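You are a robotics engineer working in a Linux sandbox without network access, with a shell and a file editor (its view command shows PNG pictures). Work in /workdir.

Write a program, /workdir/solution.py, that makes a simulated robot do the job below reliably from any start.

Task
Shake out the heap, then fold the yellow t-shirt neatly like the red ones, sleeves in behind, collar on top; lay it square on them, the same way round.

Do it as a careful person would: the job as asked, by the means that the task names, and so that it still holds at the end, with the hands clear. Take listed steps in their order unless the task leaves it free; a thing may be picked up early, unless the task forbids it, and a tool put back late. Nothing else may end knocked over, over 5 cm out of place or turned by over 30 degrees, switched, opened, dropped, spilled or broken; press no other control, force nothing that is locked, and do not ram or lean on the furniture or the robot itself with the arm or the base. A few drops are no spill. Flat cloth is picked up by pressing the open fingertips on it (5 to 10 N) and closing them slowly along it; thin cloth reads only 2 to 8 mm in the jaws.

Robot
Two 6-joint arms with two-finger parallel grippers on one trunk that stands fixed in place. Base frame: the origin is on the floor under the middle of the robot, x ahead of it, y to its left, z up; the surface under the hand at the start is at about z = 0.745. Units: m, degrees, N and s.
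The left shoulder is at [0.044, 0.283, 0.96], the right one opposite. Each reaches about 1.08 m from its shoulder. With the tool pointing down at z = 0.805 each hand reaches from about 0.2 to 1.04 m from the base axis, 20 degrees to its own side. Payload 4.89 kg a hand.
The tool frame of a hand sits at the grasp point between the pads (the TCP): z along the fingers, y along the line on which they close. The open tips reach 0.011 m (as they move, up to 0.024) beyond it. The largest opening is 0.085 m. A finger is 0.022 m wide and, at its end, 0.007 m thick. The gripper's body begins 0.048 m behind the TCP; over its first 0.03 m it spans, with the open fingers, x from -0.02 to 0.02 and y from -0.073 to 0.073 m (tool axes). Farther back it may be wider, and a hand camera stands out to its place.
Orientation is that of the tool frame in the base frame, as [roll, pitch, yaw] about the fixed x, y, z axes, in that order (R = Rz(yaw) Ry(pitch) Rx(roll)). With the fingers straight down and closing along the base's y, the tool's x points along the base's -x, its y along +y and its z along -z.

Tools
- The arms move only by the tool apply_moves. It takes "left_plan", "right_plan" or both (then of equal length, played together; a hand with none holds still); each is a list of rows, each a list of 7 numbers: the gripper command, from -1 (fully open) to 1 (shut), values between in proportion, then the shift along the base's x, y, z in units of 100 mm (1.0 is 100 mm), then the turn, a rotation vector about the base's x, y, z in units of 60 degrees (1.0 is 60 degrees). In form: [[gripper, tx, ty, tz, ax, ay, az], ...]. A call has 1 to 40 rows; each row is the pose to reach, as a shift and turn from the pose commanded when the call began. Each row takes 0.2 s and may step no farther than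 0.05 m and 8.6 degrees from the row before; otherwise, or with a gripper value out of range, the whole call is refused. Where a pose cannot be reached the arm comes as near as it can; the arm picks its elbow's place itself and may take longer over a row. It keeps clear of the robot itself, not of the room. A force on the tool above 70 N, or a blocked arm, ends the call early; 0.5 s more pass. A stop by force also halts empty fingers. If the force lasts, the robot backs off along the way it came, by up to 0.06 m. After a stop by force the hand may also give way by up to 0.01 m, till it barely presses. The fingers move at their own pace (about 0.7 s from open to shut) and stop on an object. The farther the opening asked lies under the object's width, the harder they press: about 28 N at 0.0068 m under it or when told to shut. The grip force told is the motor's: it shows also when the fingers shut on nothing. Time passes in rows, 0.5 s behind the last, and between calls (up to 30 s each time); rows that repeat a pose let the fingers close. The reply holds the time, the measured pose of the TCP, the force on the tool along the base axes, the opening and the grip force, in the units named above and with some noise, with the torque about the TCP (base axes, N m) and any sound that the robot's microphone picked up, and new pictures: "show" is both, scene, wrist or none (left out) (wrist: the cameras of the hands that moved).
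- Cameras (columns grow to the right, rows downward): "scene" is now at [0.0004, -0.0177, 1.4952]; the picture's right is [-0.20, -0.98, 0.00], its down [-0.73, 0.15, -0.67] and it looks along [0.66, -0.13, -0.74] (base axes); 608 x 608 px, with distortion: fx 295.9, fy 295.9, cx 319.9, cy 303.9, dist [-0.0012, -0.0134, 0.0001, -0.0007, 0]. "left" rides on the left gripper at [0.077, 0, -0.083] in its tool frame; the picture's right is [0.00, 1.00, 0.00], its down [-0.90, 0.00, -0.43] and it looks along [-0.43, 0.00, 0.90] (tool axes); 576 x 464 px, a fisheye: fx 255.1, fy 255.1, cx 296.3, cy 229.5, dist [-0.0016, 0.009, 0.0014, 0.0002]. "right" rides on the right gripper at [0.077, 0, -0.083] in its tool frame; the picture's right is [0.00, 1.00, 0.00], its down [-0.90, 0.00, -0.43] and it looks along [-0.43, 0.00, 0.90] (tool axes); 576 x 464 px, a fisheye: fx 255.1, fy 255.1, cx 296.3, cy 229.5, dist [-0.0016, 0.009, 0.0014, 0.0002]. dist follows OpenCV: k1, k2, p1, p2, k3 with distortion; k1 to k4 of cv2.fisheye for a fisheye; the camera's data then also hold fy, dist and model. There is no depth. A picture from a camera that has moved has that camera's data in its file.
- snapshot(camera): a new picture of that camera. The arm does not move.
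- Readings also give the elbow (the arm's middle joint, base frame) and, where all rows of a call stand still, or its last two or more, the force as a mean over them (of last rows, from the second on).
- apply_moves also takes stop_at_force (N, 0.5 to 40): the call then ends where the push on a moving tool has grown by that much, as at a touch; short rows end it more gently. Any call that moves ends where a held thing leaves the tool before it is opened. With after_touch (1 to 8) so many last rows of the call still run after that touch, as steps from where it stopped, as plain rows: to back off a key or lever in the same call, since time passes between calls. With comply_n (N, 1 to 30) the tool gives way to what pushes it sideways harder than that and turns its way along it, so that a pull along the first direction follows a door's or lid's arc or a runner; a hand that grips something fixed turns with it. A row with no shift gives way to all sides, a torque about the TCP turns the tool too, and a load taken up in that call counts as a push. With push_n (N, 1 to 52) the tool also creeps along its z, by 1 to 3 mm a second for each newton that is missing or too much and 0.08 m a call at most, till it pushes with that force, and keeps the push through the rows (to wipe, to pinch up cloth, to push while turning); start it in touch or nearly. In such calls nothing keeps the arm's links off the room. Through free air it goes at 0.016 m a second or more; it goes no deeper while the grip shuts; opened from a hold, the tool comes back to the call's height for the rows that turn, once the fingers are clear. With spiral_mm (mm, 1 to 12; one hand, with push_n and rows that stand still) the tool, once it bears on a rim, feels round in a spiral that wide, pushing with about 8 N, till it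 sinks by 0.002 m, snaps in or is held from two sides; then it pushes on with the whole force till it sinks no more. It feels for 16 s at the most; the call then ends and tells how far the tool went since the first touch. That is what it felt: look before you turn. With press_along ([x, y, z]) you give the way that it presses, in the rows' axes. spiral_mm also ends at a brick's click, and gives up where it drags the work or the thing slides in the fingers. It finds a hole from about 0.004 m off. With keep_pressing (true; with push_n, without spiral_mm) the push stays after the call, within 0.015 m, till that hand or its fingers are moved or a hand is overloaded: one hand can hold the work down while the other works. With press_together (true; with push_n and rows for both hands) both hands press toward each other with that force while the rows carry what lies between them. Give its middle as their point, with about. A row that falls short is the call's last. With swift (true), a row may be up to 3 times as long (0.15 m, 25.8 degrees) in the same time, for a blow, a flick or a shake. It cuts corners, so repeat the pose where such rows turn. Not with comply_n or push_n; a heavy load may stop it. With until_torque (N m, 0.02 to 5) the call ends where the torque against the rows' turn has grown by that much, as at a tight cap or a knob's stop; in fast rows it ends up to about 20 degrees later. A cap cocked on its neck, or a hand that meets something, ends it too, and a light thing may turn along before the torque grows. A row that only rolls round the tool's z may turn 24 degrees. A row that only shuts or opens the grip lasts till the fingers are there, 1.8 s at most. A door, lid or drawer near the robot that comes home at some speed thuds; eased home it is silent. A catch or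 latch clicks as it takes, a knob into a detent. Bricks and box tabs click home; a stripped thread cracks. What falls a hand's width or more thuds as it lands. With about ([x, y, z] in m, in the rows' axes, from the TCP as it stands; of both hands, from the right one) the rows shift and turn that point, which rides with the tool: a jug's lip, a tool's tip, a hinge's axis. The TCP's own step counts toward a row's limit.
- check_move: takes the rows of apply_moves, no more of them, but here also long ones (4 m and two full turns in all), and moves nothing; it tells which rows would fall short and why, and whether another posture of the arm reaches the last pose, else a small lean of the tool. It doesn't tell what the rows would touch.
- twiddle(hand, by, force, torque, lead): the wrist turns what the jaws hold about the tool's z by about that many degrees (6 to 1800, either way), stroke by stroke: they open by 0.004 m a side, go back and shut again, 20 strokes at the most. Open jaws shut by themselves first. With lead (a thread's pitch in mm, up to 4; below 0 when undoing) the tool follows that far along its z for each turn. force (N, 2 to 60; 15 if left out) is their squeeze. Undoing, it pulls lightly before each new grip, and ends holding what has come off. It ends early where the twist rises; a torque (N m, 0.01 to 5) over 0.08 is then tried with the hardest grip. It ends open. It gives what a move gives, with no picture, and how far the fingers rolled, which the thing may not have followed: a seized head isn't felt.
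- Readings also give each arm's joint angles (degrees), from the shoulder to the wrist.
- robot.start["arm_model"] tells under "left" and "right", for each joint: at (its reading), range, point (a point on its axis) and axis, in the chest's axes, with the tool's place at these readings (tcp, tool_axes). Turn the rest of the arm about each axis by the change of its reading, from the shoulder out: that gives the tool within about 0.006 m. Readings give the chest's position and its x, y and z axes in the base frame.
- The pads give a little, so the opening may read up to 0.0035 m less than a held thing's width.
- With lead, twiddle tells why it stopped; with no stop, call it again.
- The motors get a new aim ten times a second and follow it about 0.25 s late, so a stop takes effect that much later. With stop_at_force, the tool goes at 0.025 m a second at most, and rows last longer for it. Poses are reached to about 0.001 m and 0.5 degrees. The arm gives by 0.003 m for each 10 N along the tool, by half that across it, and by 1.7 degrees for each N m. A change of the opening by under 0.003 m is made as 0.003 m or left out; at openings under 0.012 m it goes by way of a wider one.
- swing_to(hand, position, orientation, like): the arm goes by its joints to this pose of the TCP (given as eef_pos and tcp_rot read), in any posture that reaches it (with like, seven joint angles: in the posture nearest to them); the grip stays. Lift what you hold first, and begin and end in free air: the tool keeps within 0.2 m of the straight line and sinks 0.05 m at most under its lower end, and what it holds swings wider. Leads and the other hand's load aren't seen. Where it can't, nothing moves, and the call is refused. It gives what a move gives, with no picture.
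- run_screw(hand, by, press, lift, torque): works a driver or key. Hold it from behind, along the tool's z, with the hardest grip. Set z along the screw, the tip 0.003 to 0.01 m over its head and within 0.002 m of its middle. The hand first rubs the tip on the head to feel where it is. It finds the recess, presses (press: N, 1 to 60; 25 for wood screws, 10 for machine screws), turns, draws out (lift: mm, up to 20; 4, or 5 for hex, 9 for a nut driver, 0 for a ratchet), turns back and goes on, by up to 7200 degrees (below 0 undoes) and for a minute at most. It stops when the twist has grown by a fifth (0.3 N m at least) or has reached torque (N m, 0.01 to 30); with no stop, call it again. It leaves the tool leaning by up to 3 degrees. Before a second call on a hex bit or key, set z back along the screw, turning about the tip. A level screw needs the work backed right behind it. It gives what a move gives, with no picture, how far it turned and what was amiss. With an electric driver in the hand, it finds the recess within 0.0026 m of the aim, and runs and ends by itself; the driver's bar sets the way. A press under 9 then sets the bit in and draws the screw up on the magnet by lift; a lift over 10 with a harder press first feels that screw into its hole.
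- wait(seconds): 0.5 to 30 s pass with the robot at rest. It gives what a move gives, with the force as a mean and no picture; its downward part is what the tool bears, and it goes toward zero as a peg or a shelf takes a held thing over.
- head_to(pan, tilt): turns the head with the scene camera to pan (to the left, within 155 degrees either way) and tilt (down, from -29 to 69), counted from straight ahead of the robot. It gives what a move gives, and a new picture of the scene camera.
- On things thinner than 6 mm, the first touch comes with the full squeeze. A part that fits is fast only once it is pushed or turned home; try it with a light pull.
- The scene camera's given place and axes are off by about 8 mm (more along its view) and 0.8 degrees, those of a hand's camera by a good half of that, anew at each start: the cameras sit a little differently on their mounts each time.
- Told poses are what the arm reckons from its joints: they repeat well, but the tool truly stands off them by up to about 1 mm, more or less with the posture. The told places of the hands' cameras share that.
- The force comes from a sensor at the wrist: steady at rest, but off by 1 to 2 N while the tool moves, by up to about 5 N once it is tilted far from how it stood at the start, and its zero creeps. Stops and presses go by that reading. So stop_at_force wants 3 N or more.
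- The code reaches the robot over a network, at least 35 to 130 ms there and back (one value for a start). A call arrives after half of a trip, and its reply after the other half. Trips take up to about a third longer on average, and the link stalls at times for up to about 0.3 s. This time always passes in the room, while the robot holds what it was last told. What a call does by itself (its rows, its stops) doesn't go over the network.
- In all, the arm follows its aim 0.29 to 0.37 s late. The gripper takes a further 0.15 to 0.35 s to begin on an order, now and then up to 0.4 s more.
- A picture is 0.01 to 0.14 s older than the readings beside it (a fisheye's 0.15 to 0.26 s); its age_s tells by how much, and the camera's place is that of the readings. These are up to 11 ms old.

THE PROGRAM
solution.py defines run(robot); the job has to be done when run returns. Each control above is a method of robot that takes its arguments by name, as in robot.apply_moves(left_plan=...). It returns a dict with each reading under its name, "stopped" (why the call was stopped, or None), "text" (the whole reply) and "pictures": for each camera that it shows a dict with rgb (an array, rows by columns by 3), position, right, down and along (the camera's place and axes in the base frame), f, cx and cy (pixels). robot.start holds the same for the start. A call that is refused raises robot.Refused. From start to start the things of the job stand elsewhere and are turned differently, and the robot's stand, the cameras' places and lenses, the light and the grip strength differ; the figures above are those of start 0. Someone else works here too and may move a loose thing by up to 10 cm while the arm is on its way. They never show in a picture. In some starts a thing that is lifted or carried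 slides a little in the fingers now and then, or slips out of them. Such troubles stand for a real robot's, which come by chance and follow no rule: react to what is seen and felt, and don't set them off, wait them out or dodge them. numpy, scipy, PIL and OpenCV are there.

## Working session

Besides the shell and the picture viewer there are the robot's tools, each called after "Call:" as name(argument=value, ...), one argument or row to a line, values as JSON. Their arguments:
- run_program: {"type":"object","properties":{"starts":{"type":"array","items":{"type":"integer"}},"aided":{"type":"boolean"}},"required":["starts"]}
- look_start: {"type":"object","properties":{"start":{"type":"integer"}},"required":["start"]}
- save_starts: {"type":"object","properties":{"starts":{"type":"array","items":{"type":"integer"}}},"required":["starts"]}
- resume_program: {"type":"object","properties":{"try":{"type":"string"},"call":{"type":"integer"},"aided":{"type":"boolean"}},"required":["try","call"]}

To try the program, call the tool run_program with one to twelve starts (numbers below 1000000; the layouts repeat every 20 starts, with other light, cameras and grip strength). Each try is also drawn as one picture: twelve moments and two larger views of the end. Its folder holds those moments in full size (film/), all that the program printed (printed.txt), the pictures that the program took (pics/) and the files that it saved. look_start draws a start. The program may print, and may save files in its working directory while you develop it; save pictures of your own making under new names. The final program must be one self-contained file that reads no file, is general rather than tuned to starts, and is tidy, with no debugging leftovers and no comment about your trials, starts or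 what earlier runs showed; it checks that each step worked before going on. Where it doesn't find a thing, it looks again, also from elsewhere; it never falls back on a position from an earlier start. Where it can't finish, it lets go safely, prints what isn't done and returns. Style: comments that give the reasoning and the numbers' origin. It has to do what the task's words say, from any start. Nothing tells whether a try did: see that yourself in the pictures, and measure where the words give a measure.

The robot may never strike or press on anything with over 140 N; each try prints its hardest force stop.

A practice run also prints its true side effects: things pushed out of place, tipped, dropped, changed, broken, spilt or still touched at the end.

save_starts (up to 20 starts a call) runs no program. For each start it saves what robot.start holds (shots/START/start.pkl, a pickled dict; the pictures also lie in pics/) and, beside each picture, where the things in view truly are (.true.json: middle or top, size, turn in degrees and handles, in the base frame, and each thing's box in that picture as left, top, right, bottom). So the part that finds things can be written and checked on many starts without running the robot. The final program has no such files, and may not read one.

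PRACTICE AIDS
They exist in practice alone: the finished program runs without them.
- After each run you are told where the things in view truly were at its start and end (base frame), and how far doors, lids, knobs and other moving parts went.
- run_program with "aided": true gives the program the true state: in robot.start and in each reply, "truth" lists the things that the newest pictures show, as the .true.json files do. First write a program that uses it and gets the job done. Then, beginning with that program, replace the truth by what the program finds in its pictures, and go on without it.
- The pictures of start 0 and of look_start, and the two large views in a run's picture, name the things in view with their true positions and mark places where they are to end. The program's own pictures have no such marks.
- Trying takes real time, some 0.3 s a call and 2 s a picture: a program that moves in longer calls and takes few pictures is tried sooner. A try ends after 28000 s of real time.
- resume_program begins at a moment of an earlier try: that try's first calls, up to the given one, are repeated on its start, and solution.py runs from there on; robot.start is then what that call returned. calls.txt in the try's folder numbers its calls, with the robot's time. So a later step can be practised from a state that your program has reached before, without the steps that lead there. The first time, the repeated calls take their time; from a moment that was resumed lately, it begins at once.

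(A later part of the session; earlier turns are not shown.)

```bash
cd /workdir && sed -n 330,700p src/f_job.py
```

```text
        x, y = (self.sheet.xy(view.outline(view.shirt)) * [k, 1]).T
        hem_at = np.median(y[(x > 0.07) & (y < 0.03)].tolist() or [0]) + 0.02
        for height, line in ((hem_at, FOLD_AT_HEM), (SLEEVE_AT, FOLD_AT_SLEEVE)):
            far = x[abs(y - height) < 0.008].max(initial=0)
            note("  side", k, height, far)  #dbg
            # A sleeve that hangs over the table's edge is taken where it still lies on the top.
            short = max(0, 0.008 - self.table.uv(self.sheet.at(k * far, height))[1])
            if far > line + 0.032:
                grasps.append(Grasp(self.sheet.at(k * (far - short - inset), height), out, opening, [] if short else [(out, inset)]))
        return grasps

    def fold_side(self, k, pull=0.0):
        """Folds a side in at the hem and at the sleeve: with both hands at once, if they can."""
        hands, out = self.hands, k * self.sheet.left

        def then(grasps):
            return self.side_steps(self.sheet, k, grasps, pull * (len(grasps) == 2))

        for _ in range(5):
            view = self.look_at_shirt()
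            spots, strain = self.side_grasps(view, k), np.inf
            if not spots:
                return view
            if len(spots) == 2:
                grasps, strain = hands.choose(either_hand(spots), then)
            if strain > TOO_STRAINED:
                grasps = hands.choose([{h: spots[0]} for h in HANDS], then)[0]
                hands.go([{h: self.parked(h) for h in HANDS if h not in grasps}])
            hands.pinch(grasps)
            hands.go(then(grasps), step=0.03)
            if len(grasps) == 2:
                self.sheet.o, self.place, pull = self.sheet.o + pull * out, self.place + pull * out, 0.0
            # Only the hem is stroked flat; on the thick sleeve the fingers would drag the collar along.
            hands.lay_down({h: at(-0.04 * out, -0.002) if self.sheet.xy(g.p)[1] < LENGTH / 2 else at(-0.01 * out, 0.003)
                            for h, g in grasps.items()}, 0.02)
        raise Spoilt("a side does not stay folded")

    def side_steps(self, sheet, k, grasps, pull=0.0):
        """Outward by `pull`, then half a circle about the fold line, flattened by a fifth so that
        the cloth stays slack. The hem's corner ends 0.006 m farther up, so that it cannot peep out."""
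        steps = [{} for _ in range(7)]
        for h, g in grasps.items():
            x, y = sheet.xy(g.p)
            line, up = (FOLD_AT_SLEEVE + k * SLIDE, 0) if y > LENGTH / 2 else (FOLD_AT_HEM + k * SLIDE, 0.006)
            radius = max(k * x - g.opening / 2 * abs(g.across @ sheet.left) - line, 0.012)
            for step, t in zip(steps, np.arange(7) / 6):
                out = line + radius * np.cos(np.pi * t) + 0.006 * t if t else k * x
                height = max(0.008, 0.002 + 0.012 * t + 0.8 * radius * np.sin(np.pi * t))
                step[h] = Goal(at(sheet.at(k * (pull + out), y + t * up), TOP + height), g.across)
        return steps if pull else steps[1:]

    def look_at_strip(self):
        view = self.look_at_shirt()
        strip = fit_sheet(view, self.sheet, LENGTH - 0.07)
        x, y = strip.xy(view.outline(view.shirt)).T
        widths = np.array([np.ptp(x[abs(y - height) < 0.01]) for height in np.linspace(0.025, strip.size[1] - 0.06, 8)])
        note("strip", strip.o, strip.up, strip.size, widths, abs(x).max())  #dbg
        # Only what no packet could come of is given up here; the packet itself is checked closely.
        if abs(widths - 0.2).max() > 0.045 or not self.at_full_length(strip):
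            raise Spoilt("the sides are not folded in straight")
        self.sheet = strip
        return view

    def fold_in_half(self):
        hands = self.hands
        view = self.look_at_strip()
        room = min(self.table.uv(self.sheet.at(x, SHOULDER_AT))[0] for x in (-0.09, 0.09))
        if room < 0.01:                            # the outer fingers need the table under them
            self.tug(0.03 - room)
            view = self.look_at_strip()
        # The outer finger stands on the cloth with its whole thickness, or the side flap could slip under it.
        strip, opening = self.sheet, self.opening(0.04)
        shoulders = corner_grasps(strip, view.outline(view.shirt), 1, opening, opening / 2 + 0.007, TOP + 0.001)
        grasps = hands.choose(either_hand(shoulders), lambda grasps: self.half_steps(grasps, 0.07)[3:])[0]
        hands.pinch(grasps)
        # Fingers that have to lean far to reach the hem would scoop the shoulder up as they leave.
        for pull in (0, 0.035, 0.07, 0.105):
            steps = self.half_steps(grasps, pull)
            keys, strain, _ = hands.weigh(steps)
            if strain < 1 and max(np.linalg.norm(goal.lean) for goal in keys[-1].values()) < 26:
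                break
        note("  pull", pull, strain, [g.lean for g in keys[-1].values()])  #dbg
        self.place = strip.at(0, pull + LENGTH / 4)
        hands.go(steps[:6], step=0.035, show="wrist")
        shift = self.hem_offset(strip, pull, np.mean([strip.xy(g.p)[0] for g in grasps.values()]))
        for step, h in itertools.product(steps[6:], HANDS):
            step[h].p[:2] += shift
        hands.go(steps[6:], step=0.03)
        hands.lay_down({h: at(-0.04 * strip.up, 0) for h in HANDS}, 0.022)

    def hem_offset(self, strip, y, x):
        """How far the middle of the hem lies from where it is expected, as both hands now see it."""
        beyond, aside = [], []
        for k, h in zip((-1, 1), HANDS):
            cam = self.hands.picture(h)
            hems = [find_edge(cam, strip.at(k * off, y), -strip.up, 0.06) for off in (0.015, 0.045, 0.075)]
            beyond += [far for far, bare in hems if bare]
            far, bare = find_edge(cam, strip.at(k * strip.size[0] / 2, y + 0.06), k * strip.left, 0.04)
            aside.append(k * far if bare else 0)
            dbg_aim(cam, strip.at(k * 0.07, y + 0.05), TOP, name="hem"); note("  hem", [(f and round(f, 3), bool(b)) for f, b in hems], far, bare, x)  #dbg
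        return (np.mean(aside) - x) * strip.left - np.median(beyond or [0]) * strip.up

    def tug(self, far):
        """Draws the folded strip back by the middle of its hem."""
        back = -self.sheet.up
        grasps = self.hands.choose([{"right": Grasp(self.sheet.at(0, 0.015), back, 0.036, [(back, 0.015)])}])[0]
        self.hands.pinch(grasps)
        self.hands.go([{"right": self.hands.moved("right", at(t * far * back, z))} for t, z in ((0.2, 0.012), (1, 0.007))], step=0.02)
        self.hands.lay_down({"right": at(0.03 * back, 0)}, 0.025)
        self.sheet.o = self.sheet.o + far * back
        self.place = self.place + far * back

    def half_steps(self, grasps, pull):
        """The shoulders go up, over, and down on the hem. Where that lies too far for the arms,
        they first go back and higher, which draws the whole strip nearer by `pull`; its sag
        swallows another 0.4 of that."""
        steps = [{} for _ in range(8)]
        for h, g in grasps.items():
            x, y = self.sheet.xy(g.p)
            start, end = y - g.opening / 2 + 1.4 * pull, g.opening + SHORT_OF_HEM + pull
            radius = (start - end) / 2
            for step, a in zip(steps, np.radians([20, 45, 70, 90, 110, 135, 160, 180])):
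                along = end + radius * (1 + np.cos(a))
                over = max(0, along - y - 0.4 * pull)
                height = 0.004 + 0.016 * a / np.pi + 0.7 * radius * np.sin(a) + 1.2 * over
                step[h] = Goal(at(self.sheet.at(x, along - over), TOP + height), g.across)
        return steps

    # ---- stacking

    def check_packet(self, view, slack):
        """The folded shirt, if it is like the red ones; `slack` allows for its lying askew or draped."""
        packet = find_folded(view, view.shirt)
        if packet is None:
            raise Spoilt("the shirt is no packet with the print on top")
        note("packet", packet.o, np.degrees(angle(self.pile.up, packet.up)), packet.size, "out", packet.sticks_out, "fill", packet.fill, "print", packet.print_at)  #dbg
        if (abs(packet.size - self.pile.size).max() > 0.025 + slack or packet.sticks_out > 0.015 + slack
                or packet.fill < 0.925 - 2 * slack or abs(packet.print_at - self.pile.print_at).max() > 0.03 + slack):
            raise Spoilt("the shirt is not folded neatly")
        return packet

    def carry(self):
        hands = self.hands
        view = self.look_at_shirt(TOP + 0.012)
        if dist(self.place, self.pile.o) < 0.25:
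            return
        packet = self.check_packet(view, 0.003)
        self.pile, cam = self.look_at_pile(self.pile.o)
        close = View(cam, self.pile.o, 0.14, 0.002, PILE_TOP - 0.006, self.pile.up)
        self.pile_shape = close.garment(close.red)
        opening = self.opening(0.04)
        corners = dict(zip(HANDS, corner_grasps(packet, view.outline(view.shirt), -1, opening, opening / 2 - 0.003, TOP + 0.002)))
        landing, slant = self.landing(packet, corners["left"])
        note("  landing", self.pile.xy(landing.o), np.degrees(angle(self.pile.up, landing.up)), "slant", np.degrees(slant))  #dbg
        if dist(landing.o, packet.o) < 0.06:
            return

        def then(grasps):
            return self.peel_steps(packet, grasps) + self.drape_steps(packet, landing, slant, grasps)

        grasps = hands.choose([corners], then)[0]
        hands.pinch(grasps)
        steps = then(grasps)
        hands.go(steps[:4], step=0.035)
        dbg_snap(self, "hang")  #dbg
        self.place = landing.o
        hands.go(steps[4:6], step=0.025); dbg_snap(self, "drape"); steps = steps[2:]  #dbg
        hands.go(steps[4:], step=0.025)
        swing = angle(landing.up, self.pile.up)
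        if swing > 0.01:
            hands.lay_down({"left": at(-0.03 * landing.up, 0.012)}, 0.025)
            dbg_snap(self, "swing")  #dbg
            home = Frame(self.pile.at(-0.09 * swing, 0), self.pile.up)     # the cloth lags by that much
            hands.go(self.drape_steps(packet, home, 0, {"right": grasps["right"]})[-1:], step=0.015)
        hands.lay_down({h: at(-0.03 * self.pile.up, 0.012) for h in HANDS if h in hands.holding}, 0.025)

    def peel_steps(self, packet, grasps):
        """The packet is peeled up by its fold till it hangs higher than the pile."""
        hang = packet.size[1] - grasps["left"].opening + 0.008
        return [{h: Goal(at(g.p + along * packet.up, z), g.across, None, g.lean) for h, g in grasps.items()}
                for along, z in ((0.02, TOP + 0.07), (0.1, TOP + hang - 0.03), (0.15, PILE_TOP + hang + 0.02))]

    def drape_steps(self, packet, landing, slant, grasps):
        """The hanging packet touches down at the landing's far edge, and is laid toward the near one.

        With a slant it hangs tilted by that angle, touches down with its far left corner, and is
        laid obliquely. The left hand then need not reach as far as the place of that corner. The
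        packet skids leftward as it comes down so, by 0.02 m at 30 degrees, which the aim allows for.
        """
        steps, ahead = [{} for _ in range(5)], turned(landing.up, slant)
        top = max(self.surface(landing.at(x, 0)) for x in (-0.09, 0.09)) + 0.014
        for h, g in grasps.items():
            x, hang = packet.xy(g.p)[0], packet.size[1] - g.opening + 0.008
            end = landing.at(x, g.opening - 0.012 - self.pile.size[1] / 2)
            run = self.pile.size[1] - g.opening + 0.022
            scale = np.cos(slant) + np.sin(slant) * (packet.size[0] / 2 - x) / hang
            path = ((run, hang + 0.006, 1), (run - 0.005, hang - 0.019, 1), (run - 0.06, hang - 0.074, 0.8), (0.04, 0.051, 0.3), (0, 0, 0))
            for step, (along, height, share) in zip(steps, path):
                turn = angle(packet.up, landing.up) + share * slant
                p = end + scale * along * ahead - (0.01 + 0.029 * share) * slant * landing.left
                step[h] = Goal(at(p, top + scale * height), turned(g.across, turn), None,
                               turned(g.lean, turn) - np.degrees(share * slant) * side(ahead))
        return steps

    def landing(self, packet, left):
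        """The place nearest to the pile on which the left hand can drape the packet, and the slant.

        The end with the fold may come down to the left, for the right hand to swing it home: drawn
        by that hand's corner, the packet turns about a point 0.2 m ahead of it. A packet that has
        to be towed lies to the pile's left: well up on it, or so far off that a hand fits in between.
        """
        pile = self.pile
        nearer, pivot = unit(ARM_BASE["left"][:2] - pile.o), pile.at(-0.09, 0.1)
        leftward = turned(pile.left, np.clip(angle(pile.left, nearer), -0.25, 0.25))
        swung = [Frame(pivot + turned(pile.o - pivot, -swing) + short * nearer, turned(pile.up, -swing))
                 for short in (0, 0.01) for swing in np.radians([0, 4, 8, 12, 16])]
        for place in swung + [Frame(pile.o + short * leftward, pile.up) for short in np.r_[0.02:0.155:0.01, 0.27:0.4:0.015]]:
            rated = []
            for slant, turn in itertools.product(np.radians(SLANTS), (0, np.pi)):
                strain, cost = self.hands.weigh(self.drape_steps(packet, place, slant, {"left": left.turned(turn)})[::2])[1:]
                if strain < 1:
                    rated.append((cost + 0.6 * slant, slant))
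            if rated:
                return place, min(rated)[1]
        raise Setback("both hands cannot come near the pile")

    def look_at_stack(self, slack):
        """The packet, and how far its corners lie from the pile's."""
        view = self.look(self.pile.o, PILE_TOP + 0.015)
        self.pile.o, self.pile.up = track_pile(view.cam, PILE_TOP - 0.006, self.pile, self.pile_shape)
        dbg_view("stack", view, None, lines=[self.pile.corners()]); dbg_truth(self.hands, "stack"); note("tracked", self.pile.o, self.pile.up)  #dbg
        if view.area(view.shirt) > 0.02 and dist(view.xy[view.shirt].mean(0), self.pile.o) > 0.2:
            self.place = view.xy[view.shirt].mean(0)
            view = self.look_at_shirt(TOP + 0.012)
        packet = self.check_packet(view, slack)
        self.place = packet.o
        off = abs(self.pile.xy(packet.corners()) - self.pile.xy(self.pile.corners())).max()
        note("  off", off, self.pile.xy(packet.o))  #dbg
        return packet, off

    def square_up(self):
        """Tows the packet till its edges lie on the pile's."""
        for _ in range(4):
            packet, off = self.look_at_stack(0.03)
            # The task allows 0.025 m. A tow ruffles the packet, and can only mend a shift of the whole.
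            if off < 0.023 or abs(self.pile.xy(packet.o)).max() < 0.012:
                return
            self.tow(packet)

    def pat_flat(self):
        """Pats down the sleeves inside the packet, and the four corners that were pinched."""
        hands = self.hands
        spots = [self.pile.at(x, y) for x, y in ((0.065, -0.08), (-0.065, -0.08), (-0.045, 0.02), (0, 0.02),
                                                 (0.045, 0.02), (0.065, 0.08), (-0.065, 0.08))]
        across = hands.choose([{"right": Grasp(self.pile.o, self.pile.up, 0.035, z=PILE_TOP)}])[0]["right"].across
        rise = []
        for spot in spots:
            pat = Grasp(spot, across, 0.035, z=PILE_TOP)
            hands.go(rise + [{"right": pat.goal(z)} for z in (0.06, 0.03)])
            hands.run([{"right": hands.moved("right", -0.028 * Z)}], stop_at_force=10)
            rise = [{"right": pat.goal(0.06)}]
        if self.look_at_stack(0.003)[1] > 0.027:
            raise Spoilt("the shirt does not lie square on the pile")

    def tow(self, packet):
        """Draws the packet along one of its axes by the middle of the edge that leads."""
        hands, pile = self.hands, self.pile
        way = packet.xy(pile.o)
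        axis = np.argmax(abs(way))
        far, out = abs(way[axis]), (packet.left, packet.up)[axis] * np.sign(way[axis])
        opening, inset = 0.05, 0.013               # the outer finger comes down 0.01 m beyond the edge
        turn, arm = angle(packet.up, pile.up), packet.size[axis] / 2 - inset
        drift = np.clip((pile.o - packet.o) @ side(out), -0.3 * far, 0.3 * far)
        # The packet turns as the line of pull misses its centre of weight, which the sleeves put
        # 0.005 m toward the collar; 0.0088 m2 is its radius of gyration, squared.
        aside = np.clip((drift * arm - 0.0088 * turn) / far, -0.03, 0.03) + 0.005 * packet.up @ side(out)
        hitch = arm * out + aside * side(out)
        # Leaned and shoved inward, the outer finger reaches lower and gets under all the layers.
        z = self.surface(packet.o + hitch + (inset + 0.012) * out) - 0.001
        for lean in (25, 12, 0):
            grasps, strain = hands.choose([{"right": Grasp(packet.o + hitch, out, opening, [(out, inset)], z=z, lean=-lean * out)}])
            if strain < 1:
                break
        grasp = grasps["right"]
        hands.pinch(grasps, 5.0, at(-0.012 * out, 0), 0.0045 - 0.0005 * axis)     # the upper half alone reads 0.0035 m
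        note("  hitch", hands.reply["right_gripper_width"])  #dbg
        far += max(0, pile.size[axis] - packet.size[axis]) / 2 - 0.012     # a draped packet is yet to lie flat
        climbs = z < TOP
        far += 0.008 * climbs                                              # climbing, it takes the top shirt a little along
        shift = far * out + drift * side(out) + turned(hitch, turn) - hitch
        note("  tow", way, np.degrees(turn), drift, aside, shift)  #dbg

        def towed(t, height):
            return {"right": Goal(at(grasp.p + t * shift, PILE_TOP + height), turned(grasp.across, t * turn), None, grasp.lean, give=20)}

        # Lifted higher, the corners would droop and crease it; lower, it would drag the red shirt along.
        hands.go([towed(0, 0.022), towed(0.2, 0.03 + CLIMB * climbs), towed(0.6, 0.03 + CLIMB * climbs), towed(1, 0.022)], step=0.015)
        hands.lay_down({"right": at(0.02 * turned(out, turn), 0.008)}, 0.045)

    # ---- the whole

    def put_down(self):
        """Lowers what the hands still hold: in place if it is low, else on the free end of the table."""
        hands, held = self.hands, sorted(self.hands.holding)
        middle = np.mean([hands.now(h).p for h in held], 0)
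        stations = [at(middle, min(middle[2], self.surface(middle[:2]) + 0.04))]
        if middle[2] > TOP + 0.2:
            for h in set(HANDS) - set(held):
                hands.go(hands.rising([h], TOP + 0.15) + [{h: self.parked(h)}])
            self.place = self.site(0.25)
            stations = [at(self.site(0.33), max(middle[2], TOP + 0.35)), at(self.site(0.15), TOP + 0.06)]
        hands.go([{h: hands.moved(h, p - middle) for h in held} for p in stations])

    def let_go(self):
        hands = self.hands
        moves = [self.put_down] * bool(hands.holding) + [
            lambda: hands.release(HANDS, 0.04),
            lambda: hands.shift({h: max(0, PILE_TOP + 0.12 - hands.now(h).p[2]) * Z for h in HANDS})]
        for move in moves:
            try:
                move()
            except Setback as setback:
                print("While letting go:", setback)

    def work(self):
        steps = [self.survey, self.shake_out, self.lay_flat, self.fold_left_side, self.fold_right_side,
                 self.fold_in_half, self.carry, self.square_up, self.pat_flat]
        done = 0
        done = [step.__name__ for step in steps].index(getattr(self, "resume_at", "survey"))  #dbg
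        for _ in range(MOST_SETBACKS):
            try:
                for step in steps[done:]:
                    self.step = step.__name__; note("STEP", self.step, self.hands.reply["clock"]); dbg_state(self)  #dbg
                    step()
                    dbg_force(self)  #dbg
                    done, self.repeats = done + 1, 0
                print("The yellow shirt lies folded on the pile.")
                return
            except (Setback, ValueError) as setback:       # numpy's error where an outline lacks a part
                print(f"Setback in {steps[done].__name__}: {setback}")
                note("SETBACK", self.step, repr(setback))  #dbg
                self.let_go()
                self.repeats += 1
                if isinstance(setback, Spoilt) or self.repeats > 3:
                    done, self.repeats = min(done, 1), 0
            if self.hands.reply["clock"] > MOST_SECONDS:
                break
        print("Not done:", ", ".join(step.__name__ for step in steps[done:]))


def run(robot):
    Job(robot).work()
```

```bash
cd /workdir && cat src/b_see.py
```

```text
# ---------------------------------------------------------------------------------------- seeing

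WOOD = np.array([0.16, -0.36])     # the table's tints, as most cameras show them


def project(cam, points):
    """Column and row of points in a picture, and whether the lens shows them."""
    d = np.asarray(points, float) - cam["position"]
    x, y, z = d @ cam["right"], d @ cam["down"], d @ cam["along"]
    k = cam["dist"]
    if cam["model"] == "fisheye":
        r = np.hypot(x, y) + 1e-12
        t = np.arctan2(r, z)
        gain = t * (1 + k[0] * t**2 + k[1] * t**4 + k[2] * t**6 + k[3] * t**8) / r
        u, v, ok = x * gain, y * gain, t < 1.08    # the round picture ends 62 degrees off the axis
    else:
        a, b = x / np.maximum(z, 1e-3), y / np.maximum(z, 1e-3)
        r2 = a * a + b * b
        gain = 1 + k[0] * r2 + k[1] * r2**2 + k[4] * r2**3
        u = a * gain + 2 * k[2] * a * b + k[3] * (r2 + 2 * a * a)
        v = b * gain + k[2] * (r2 + 2 * b * b) + 2 * k[3] * a * b
        ok = (z > 0.02) & (r2 < 2.8)               # beyond the corners the polynomial folds back
    u, v = cam["f"] * u + cam["cx"], cam["fy"] * v + cam["cy"]
    rows, columns = cam["rgb"].shape[:2]
    return u, v, ok & (u > 1) & (u < columns - 2) & (v > 1) & (v < rows - 2)


def disc(r):
    return cv2.getStructuringElement(cv2.MORPH_ELLIPSE, (2 * int(r) + 1,) * 2)


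def opened(mask, r):
    return cv2.morphologyEx(mask.astype(np.uint8), cv2.MORPH_OPEN, disc(r)) > 0


def closed(mask, r):
    return cv2.morphologyEx(mask.astype(np.uint8), cv2.MORPH_CLOSE, disc(r)) > 0


def grown(mask, r):
    return cv2.dilate(mask.astype(np.uint8), disc(r)) > 0


def largest(mask):
    n, labels, stats, _ = cv2.connectedComponentsWithStats(mask.astype(np.uint8))
    if n < 2:
        return np.zeros(mask.shape, bool)
    return ndi.binary_fill_holes(labels == 1 + np.argmax(stats[1:, cv2.CC_STAT_AREA]))


def tints(rgb):
    """The logarithms of red/green and blue/green, which brightness and shade leave alone, and of green."""
    log = np.log(cv2.GaussianBlur(rgb.astype(np.float32), (0, 0), 0.8) + 4)
    return log[..., 0] - log[..., 1], log[..., 2] - log[..., 1], log[..., 1]


def colour_cast(cam):
    """How far a camera's colours are off, by the bright wood that fills much of its first picture."""
    r, b, light = tints(cam["rgb"])
    wood = (abs(r - WOOD[0]) < 0.3) & (abs(b - WOOD[1] + 0.06) < 0.21) & (light > np.log(60))
    if wood.sum() < 2000:
        return np.zeros(2)
    wood &= light > np.median(light[wood])
    return np.array([np.median(r[wood]), np.median(b[wood])]) - WOOD


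class View:
    """A picture redrawn on a level plane, true to scale, and sorted by colour."""

    def __init__(self, cam, centre, half, res=0.002, z=TOP, up=(1.0, 0.0)):
        self.cam, self.res, self.n = cam, res, int(round(half / res))
        self.frame = Frame(np.asarray(centre)[:2], up)
        self.xy = self.world(np.dstack(np.meshgrid(*[np.arange(2 * self.n + 1)] * 2)))
        u, v, self.seen = project(cam, np.dstack([self.xy, np.full(self.xy.shape[:2], z)]))
        self.rgb = cv2.remap(cam["rgb"], np.where(self.seen, u, -9).astype(np.float32),
                             v.astype(np.float32), cv2.INTER_LINEAR)
        r, b, self.light = tints(self.rgb)
        lit = self.seen & (self.light + np.maximum(0, np.maximum(r, b)) > np.log(30))
        r, b = r - cam["cast"][0], b - cam["cast"][1]
        self.blueness = b
        # The bounds lie halfway between the tints of the cloths and that of the wood.
        self.yellow = lit & ((b < -0.68) | (-b - 1.8 * r > 0.27) & (b < -0.42)) & (r > -0.12) & (r < 0.45)
        self.red = lit & (r + 0.5 * b > 0.2) & (r > 0.3)
        self.green = lit & (r < -0.15) & (b < -0.1)
        self.blue = lit & (b - r > 0.25) & (b > 0.08)      # the print on the shirts' chests
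        self.wood = lit & (b < -0.19) & (r > 0) & ~self.yellow & ~self.red
        self.shirt = self.garment(self.yellow)

    def garment(self, colour):
        """The largest piece of that colour, with the print that lies within it."""
        cloth = opened(colour, max(1, 0.002 / self.res))
        within = ndi.binary_fill_holes(closed(cloth, 0.03 / self.res))
        return largest(cloth | (closed(cloth | self.blue, 0.004 / self.res) & within))

    def world(self, pixels):
        offset = self.res * (self.n - np.asarray(pixels, float))
        return self.frame.at(offset[..., :1], offset[..., 1:])

    def pixel(self, points):
        return self.n - self.frame.xy(np.asarray(points, float)[..., :2]) / self.res

    def value(self, image, points):
        px = self.pixel(points)
        return ndi.map_coordinates(image.astype(np.float32), [px[..., 1], px[..., 0]], order=1)

    def outline(self, mask):
        found = cv2.findContours(mask.astype(np.uint8), cv2.RETR_EXTERNAL, cv2.CHAIN_APPROX_NONE)[0]
        if not found:
            raise Setback("the shirt is not in view")
        return self.world(max(found, key=cv2.contourArea)[:, 0])

    def area(self, mask):
        return mask.sum() * self.res**2


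def find_table(cams, heap):
    """The square corner, in front and to the left of the heap, where the bright wood begins."""
    maps = []
    for cam in cams:
        view = View(cam, heap + [0, -0.15], 0.85, 0.004)
        near = view.wood & (np.linalg.norm(view.xy - heap, axis=-1) < 0.3)
        if near.sum() > 500:
            # The floor is wood too, but darker and greyer than the top round the heap.
            bright = np.clip(1 + (view.light - np.percentile(view.light[near], 70)) / 0.9, 0, 1.2)
            top = bright * np.clip(view.blueness / np.median(view.blueness[near]), 0, 1) * view.wood
            maps.append((view, top, view.seen & ~grown(view.yellow | view.green | view.red, 3)))
    if not maps:
        return None
    us, vs = np.arange(-0.72, 0.72, 0.004), np.arange(-0.44, 0.72, 0.004)
    n = 170                                       # each edge is followed for 0.68 m

    def best_corner(yaw):
        axes = Table(heap, yaw)
        grid = axes.at(us[:, None, None], vs[None, :, None])
        front = left = 0
        for view, top, bare in maps:
            g, ok = view.value(top, grid), view.value(bare, grid) > 0.5
            front += np.clip(np.roll(g, -2, 0) - np.roll(g, 2, 0), 0, 0.4) * ok * (np.roll(g, -8, 0) > 0.45)
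            left += np.clip(np.roll(g, -2, 1) - np.roll(g, 2, 1), 0, 0.4) * ok * (np.roll(g, -4, 1) > 0.45)
        front = np.cumsum(ndi.gaussian_filter1d(front, 1, axis=0), 1)
        left = np.cumsum(ndi.gaussian_filter1d(left, 1, axis=1), 0)
        score = (front[:-n, n:] - front[:-n, :-n]) + (left[n:, :-n] - left[:-n, :-n])
        score *= (us[:-n, None] <= -0.1) & (vs[None, :-n] <= 0)
        i, j = np.unravel_index(np.argmax(score), score.shape)
        return score[i, j], Table(axes.at(us[i], vs[j]), yaw)

    def best_of(degrees):
        return max(map(best_corner, np.radians(degrees)), key=lambda found: found[0])[1]

    coarse = best_of(np.arange(-60, 61, 3.0))
    return best_of(np.degrees(coarse.yaw) + np.arange(-2, 2.1, 0.5))


def end_of(points, d, depth=0.025):
    """The middle of the last `depth` of the points along d, at their very end."""
    along = points @ d
    return d * along.max() + side(d) * (points[along > along.max() - depth] @ side(d)).mean()


def find_tips(view):
    """The parts that stand out from the shirt's bulk, the boldest first, as (end, way out)."""
    core = opened(view.shirt, 0.62 * ndi.distance_transform_edt(view.shirt).max())
    out, (rows, columns) = ndi.distance_transform_edt(~core, return_indices=True)
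    out *= view.shirt
    n, labels = cv2.connectedComponents((out > 0.45 * out.max()).astype(np.uint8))
    tips = []
    for part in sorted((labels == k for k in range(1, n)), key=lambda part: -(out[part]**2).sum()):
        d = unit((view.xy[part] - view.xy[rows[part], columns[part]]).mean(0))
        tips.append((end_of(view.xy[part], d), d))
    return tips


def fit_line(points):
    """(point, direction) of the line through most of the points."""
    if len(points) < 10:
        raise Setback("an edge of the shirt is missing")
    keep = np.ones(len(points), bool)
    for tolerance in (0.012, 0.006, 0.004):
        centre = points[keep].mean(0)
        d = np.linalg.svd(points[keep] - centre, full_matrices=False)[2][0]
        off = np.abs((points - centre) @ side(d))
        keep = off <= max(tolerance, np.median(off))
    return centre, d


def meet(a, b):
    return a[0] + a[1] * ((b[0] - a[0]) @ side(b[1])) / (a[1] @ side(b[1]))


def find_hem(view):
    """A straight edge as long as the shirt is wide, with square corners: (corner, corner, way in)."""
    outline = view.outline(opened(view.shirt, 0.004 / view.res))
    corners = np.vstack([cv2.approxPolyDP(outline.astype(np.float32), within, True)[:, 0] for within in (0.01, 0.02)])
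    best, hem = 0.9, None
    for a, b in itertools.permutations(np.unique(corners, axis=0).astype(float), 2):
        x, y = Frame(a, -side(b - a)).xy(outline).T
        parts = [(x > 0.03) & (x < dist(a, b) - 0.03) & (abs(y) < 0.03)]
        parts += [(abs(x - end) < 0.04) & (y > 0.02) & (y < 0.13) for end in (0, dist(a, b))]
        if abs(dist(a, b) - WIDTH) > 0.08 or min(map(np.sum, parts)) < 40:
            continue
        edge, *sides = (fit_line(outline[part]) for part in parts)
        if max(abs(d @ edge[1]) for _, d in sides) > 0.3:
            continue
        a, b = (meet(edge, line) for line in sides)
        axes, length = Frame(a, -side(b - a)), dist(a, b)

        def cloth(xs, ys):
            return view.value(view.shirt, axes.at(np.array(xs)[:, None, None], np.array(ys)[:, None])).mean()

        across, deep = np.linspace(0.02, length - 0.02, 20), np.linspace(0.02, 0.15, 12)
        fit = min(cloth(across, deep), cloth(across[:2], deep), cloth(across[-2:], deep),
                  cloth([0.022, length - 0.022], [0.022]), 1 - cloth(across, [-0.015, -0.03]),
                  1 - cloth([-0.03], deep), 1 - cloth([length + 0.03], deep))
        if fit > best and WIDTH - 0.06 < length < WIDTH + 0.03:      # rumples only shorten it
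            best, hem = fit, (a, b, axes.up)
    return hem


def find_side(view, axes, k, reach):
    """The line of the shirt's left (1) or right (-1) side, from the hem to `reach`."""
    outline = view.outline(view.shirt)
    x, y = axes.xy(outline).T
    point, d = fit_line(outline[(k * x > 0.05) & (y > 0.04) & (y < reach)])
    return point, d * np.sign(d @ axes.up)


def fit_sheet(view, guess, reach):
    """Axes in the middle of the hem, along the sides' first `reach`; the size is (width, length)."""
    outline = view.outline(view.shirt)
    x, y = guess.xy(outline).T
    (a, along_a), (b, along_b) = (find_side(view, guess, k, reach) for k in (1, -1))
    hem = fit_line(outline[(abs(x) < 0.085) & (y < 0.04)])
    sheet = Frame(meet(((a + b) / 2, along_a + along_b), hem), along_a + along_b)
    sheet.size = np.array([(a - b) @ sheet.left, sheet.xy(outline)[:, 1].max()])
    return sheet


def toward_neck(view, sheet):
    """The same axes, turned to point at the collar's middle if its two tips (0.11 m apart) show."""
    x, y = sheet.xy(view.outline(view.shirt)).T
    tips = [x[part & (y > y[part].max() - 0.004)].mean() for part in (abs(x - 0.055) < 0.04, abs(x + 0.055) < 0.04)]
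    neck = np.mean(tips) if abs(tips[0] - tips[1] - 0.11) < 0.025 else 0.0
    note("  neck", neck, np.array(tips))  #dbg
    return Frame(sheet.o, sheet.at(neck, LENGTH) - sheet.o, sheet.size)


def find_edge(cam, p, out, within, z=TOP):
    """How far beyond p the cloth ends along `out`, by a close view; None if not `within` that of p.

    Also whether the table shows beyond: if it does not, the fingers may hide the true edge.
    """
    view = View(cam, p, within, 0.001, z + 0.004, out)
    band = slice(view.n - 8, view.n + 9)
    covered = closed(opened(view.yellow, 2), 3)[:, band].mean(1) > 0.5
    if not covered.any() or covered[:6].any():
        return None, False
    row = covered.argmax()
    return (view.n - row) * view.res, view.wood[row - 6:row - 2, band].mean() > 0.5


def find_folded(view, mask):
    """Axes in the middle of a folded shirt that lies face up, or None.

    The print lies in the half away from the collar, which tells the way round. `sticks_out` is
    how far any part reaches beyond the four edges.
    """
    picture = view.blue & mask
    if not 0.032 < view.area(mask) < 0.07 or view.area(picture) < 0.001:    # 0.05 and 0.004 m2 nominally
        return None
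    outline = view.outline(mask)
    rough = unit(view.xy[mask].mean(0) - view.xy[picture].mean(0))

    def box(turn):
        axes = Frame([0, 0], turned(rough, turn))
        q = axes.xy(outline)
        low, high = np.percentile(q, [6, 94], axis=0)       # each edge holds a quarter of the outline
        folded = Frame(axes.at(*(low + high) / 2), axes.up, high - low)
        folded.sticks_out = max((low - q.min(0)).max(), (q.max(0) - high).max())
        folded.fill = view.area(mask) / folded.size.prod()
        folded.print_at = folded.xy(view.xy[picture].mean(0))
        return np.minimum(np.minimum(abs(q - low), abs(q - high)).min(1), 0.012).mean(), folded

    return min(map(box, np.radians(np.arange(-35, 35.1, 0.5))), key=lambda fit: fit[0])[1]


def track_pile(cam, z, pile, shape):
    """The middle and the direction of the pile, now that part of it is covered.

    Its `shape` (a mask in its own axes) is laid where it takes in the most red and the least bare
    table. A small charge on moving keeps it in place while nothing shows that it has moved.
    """
    best = (-np.inf, None, None)
    for turn in np.radians(np.arange(-12, 12.1, 1.5)):
        view = View(cam, pile.o, 0.3, 0.002, z, turned(pile.up, turn))
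        weight = view.red.astype(np.float32) - opened(view.wood, 1)
        gain = cv2.matchTemplate(weight, shape.astype(np.float32), cv2.TM_CCORR) * view.res**2
        n = shape.shape[0] // 2
        places = view.xy[n:-n, n:-n]
        gain -= 0.03 * (np.linalg.norm(places - pile.o, axis=-1) + 0.1 * abs(turn))
        if gain.max() > best[0]:
            best = (gain.max(), places.reshape(-1, 2)[gain.argmax()], view.frame.up)
    return best[1:]
```

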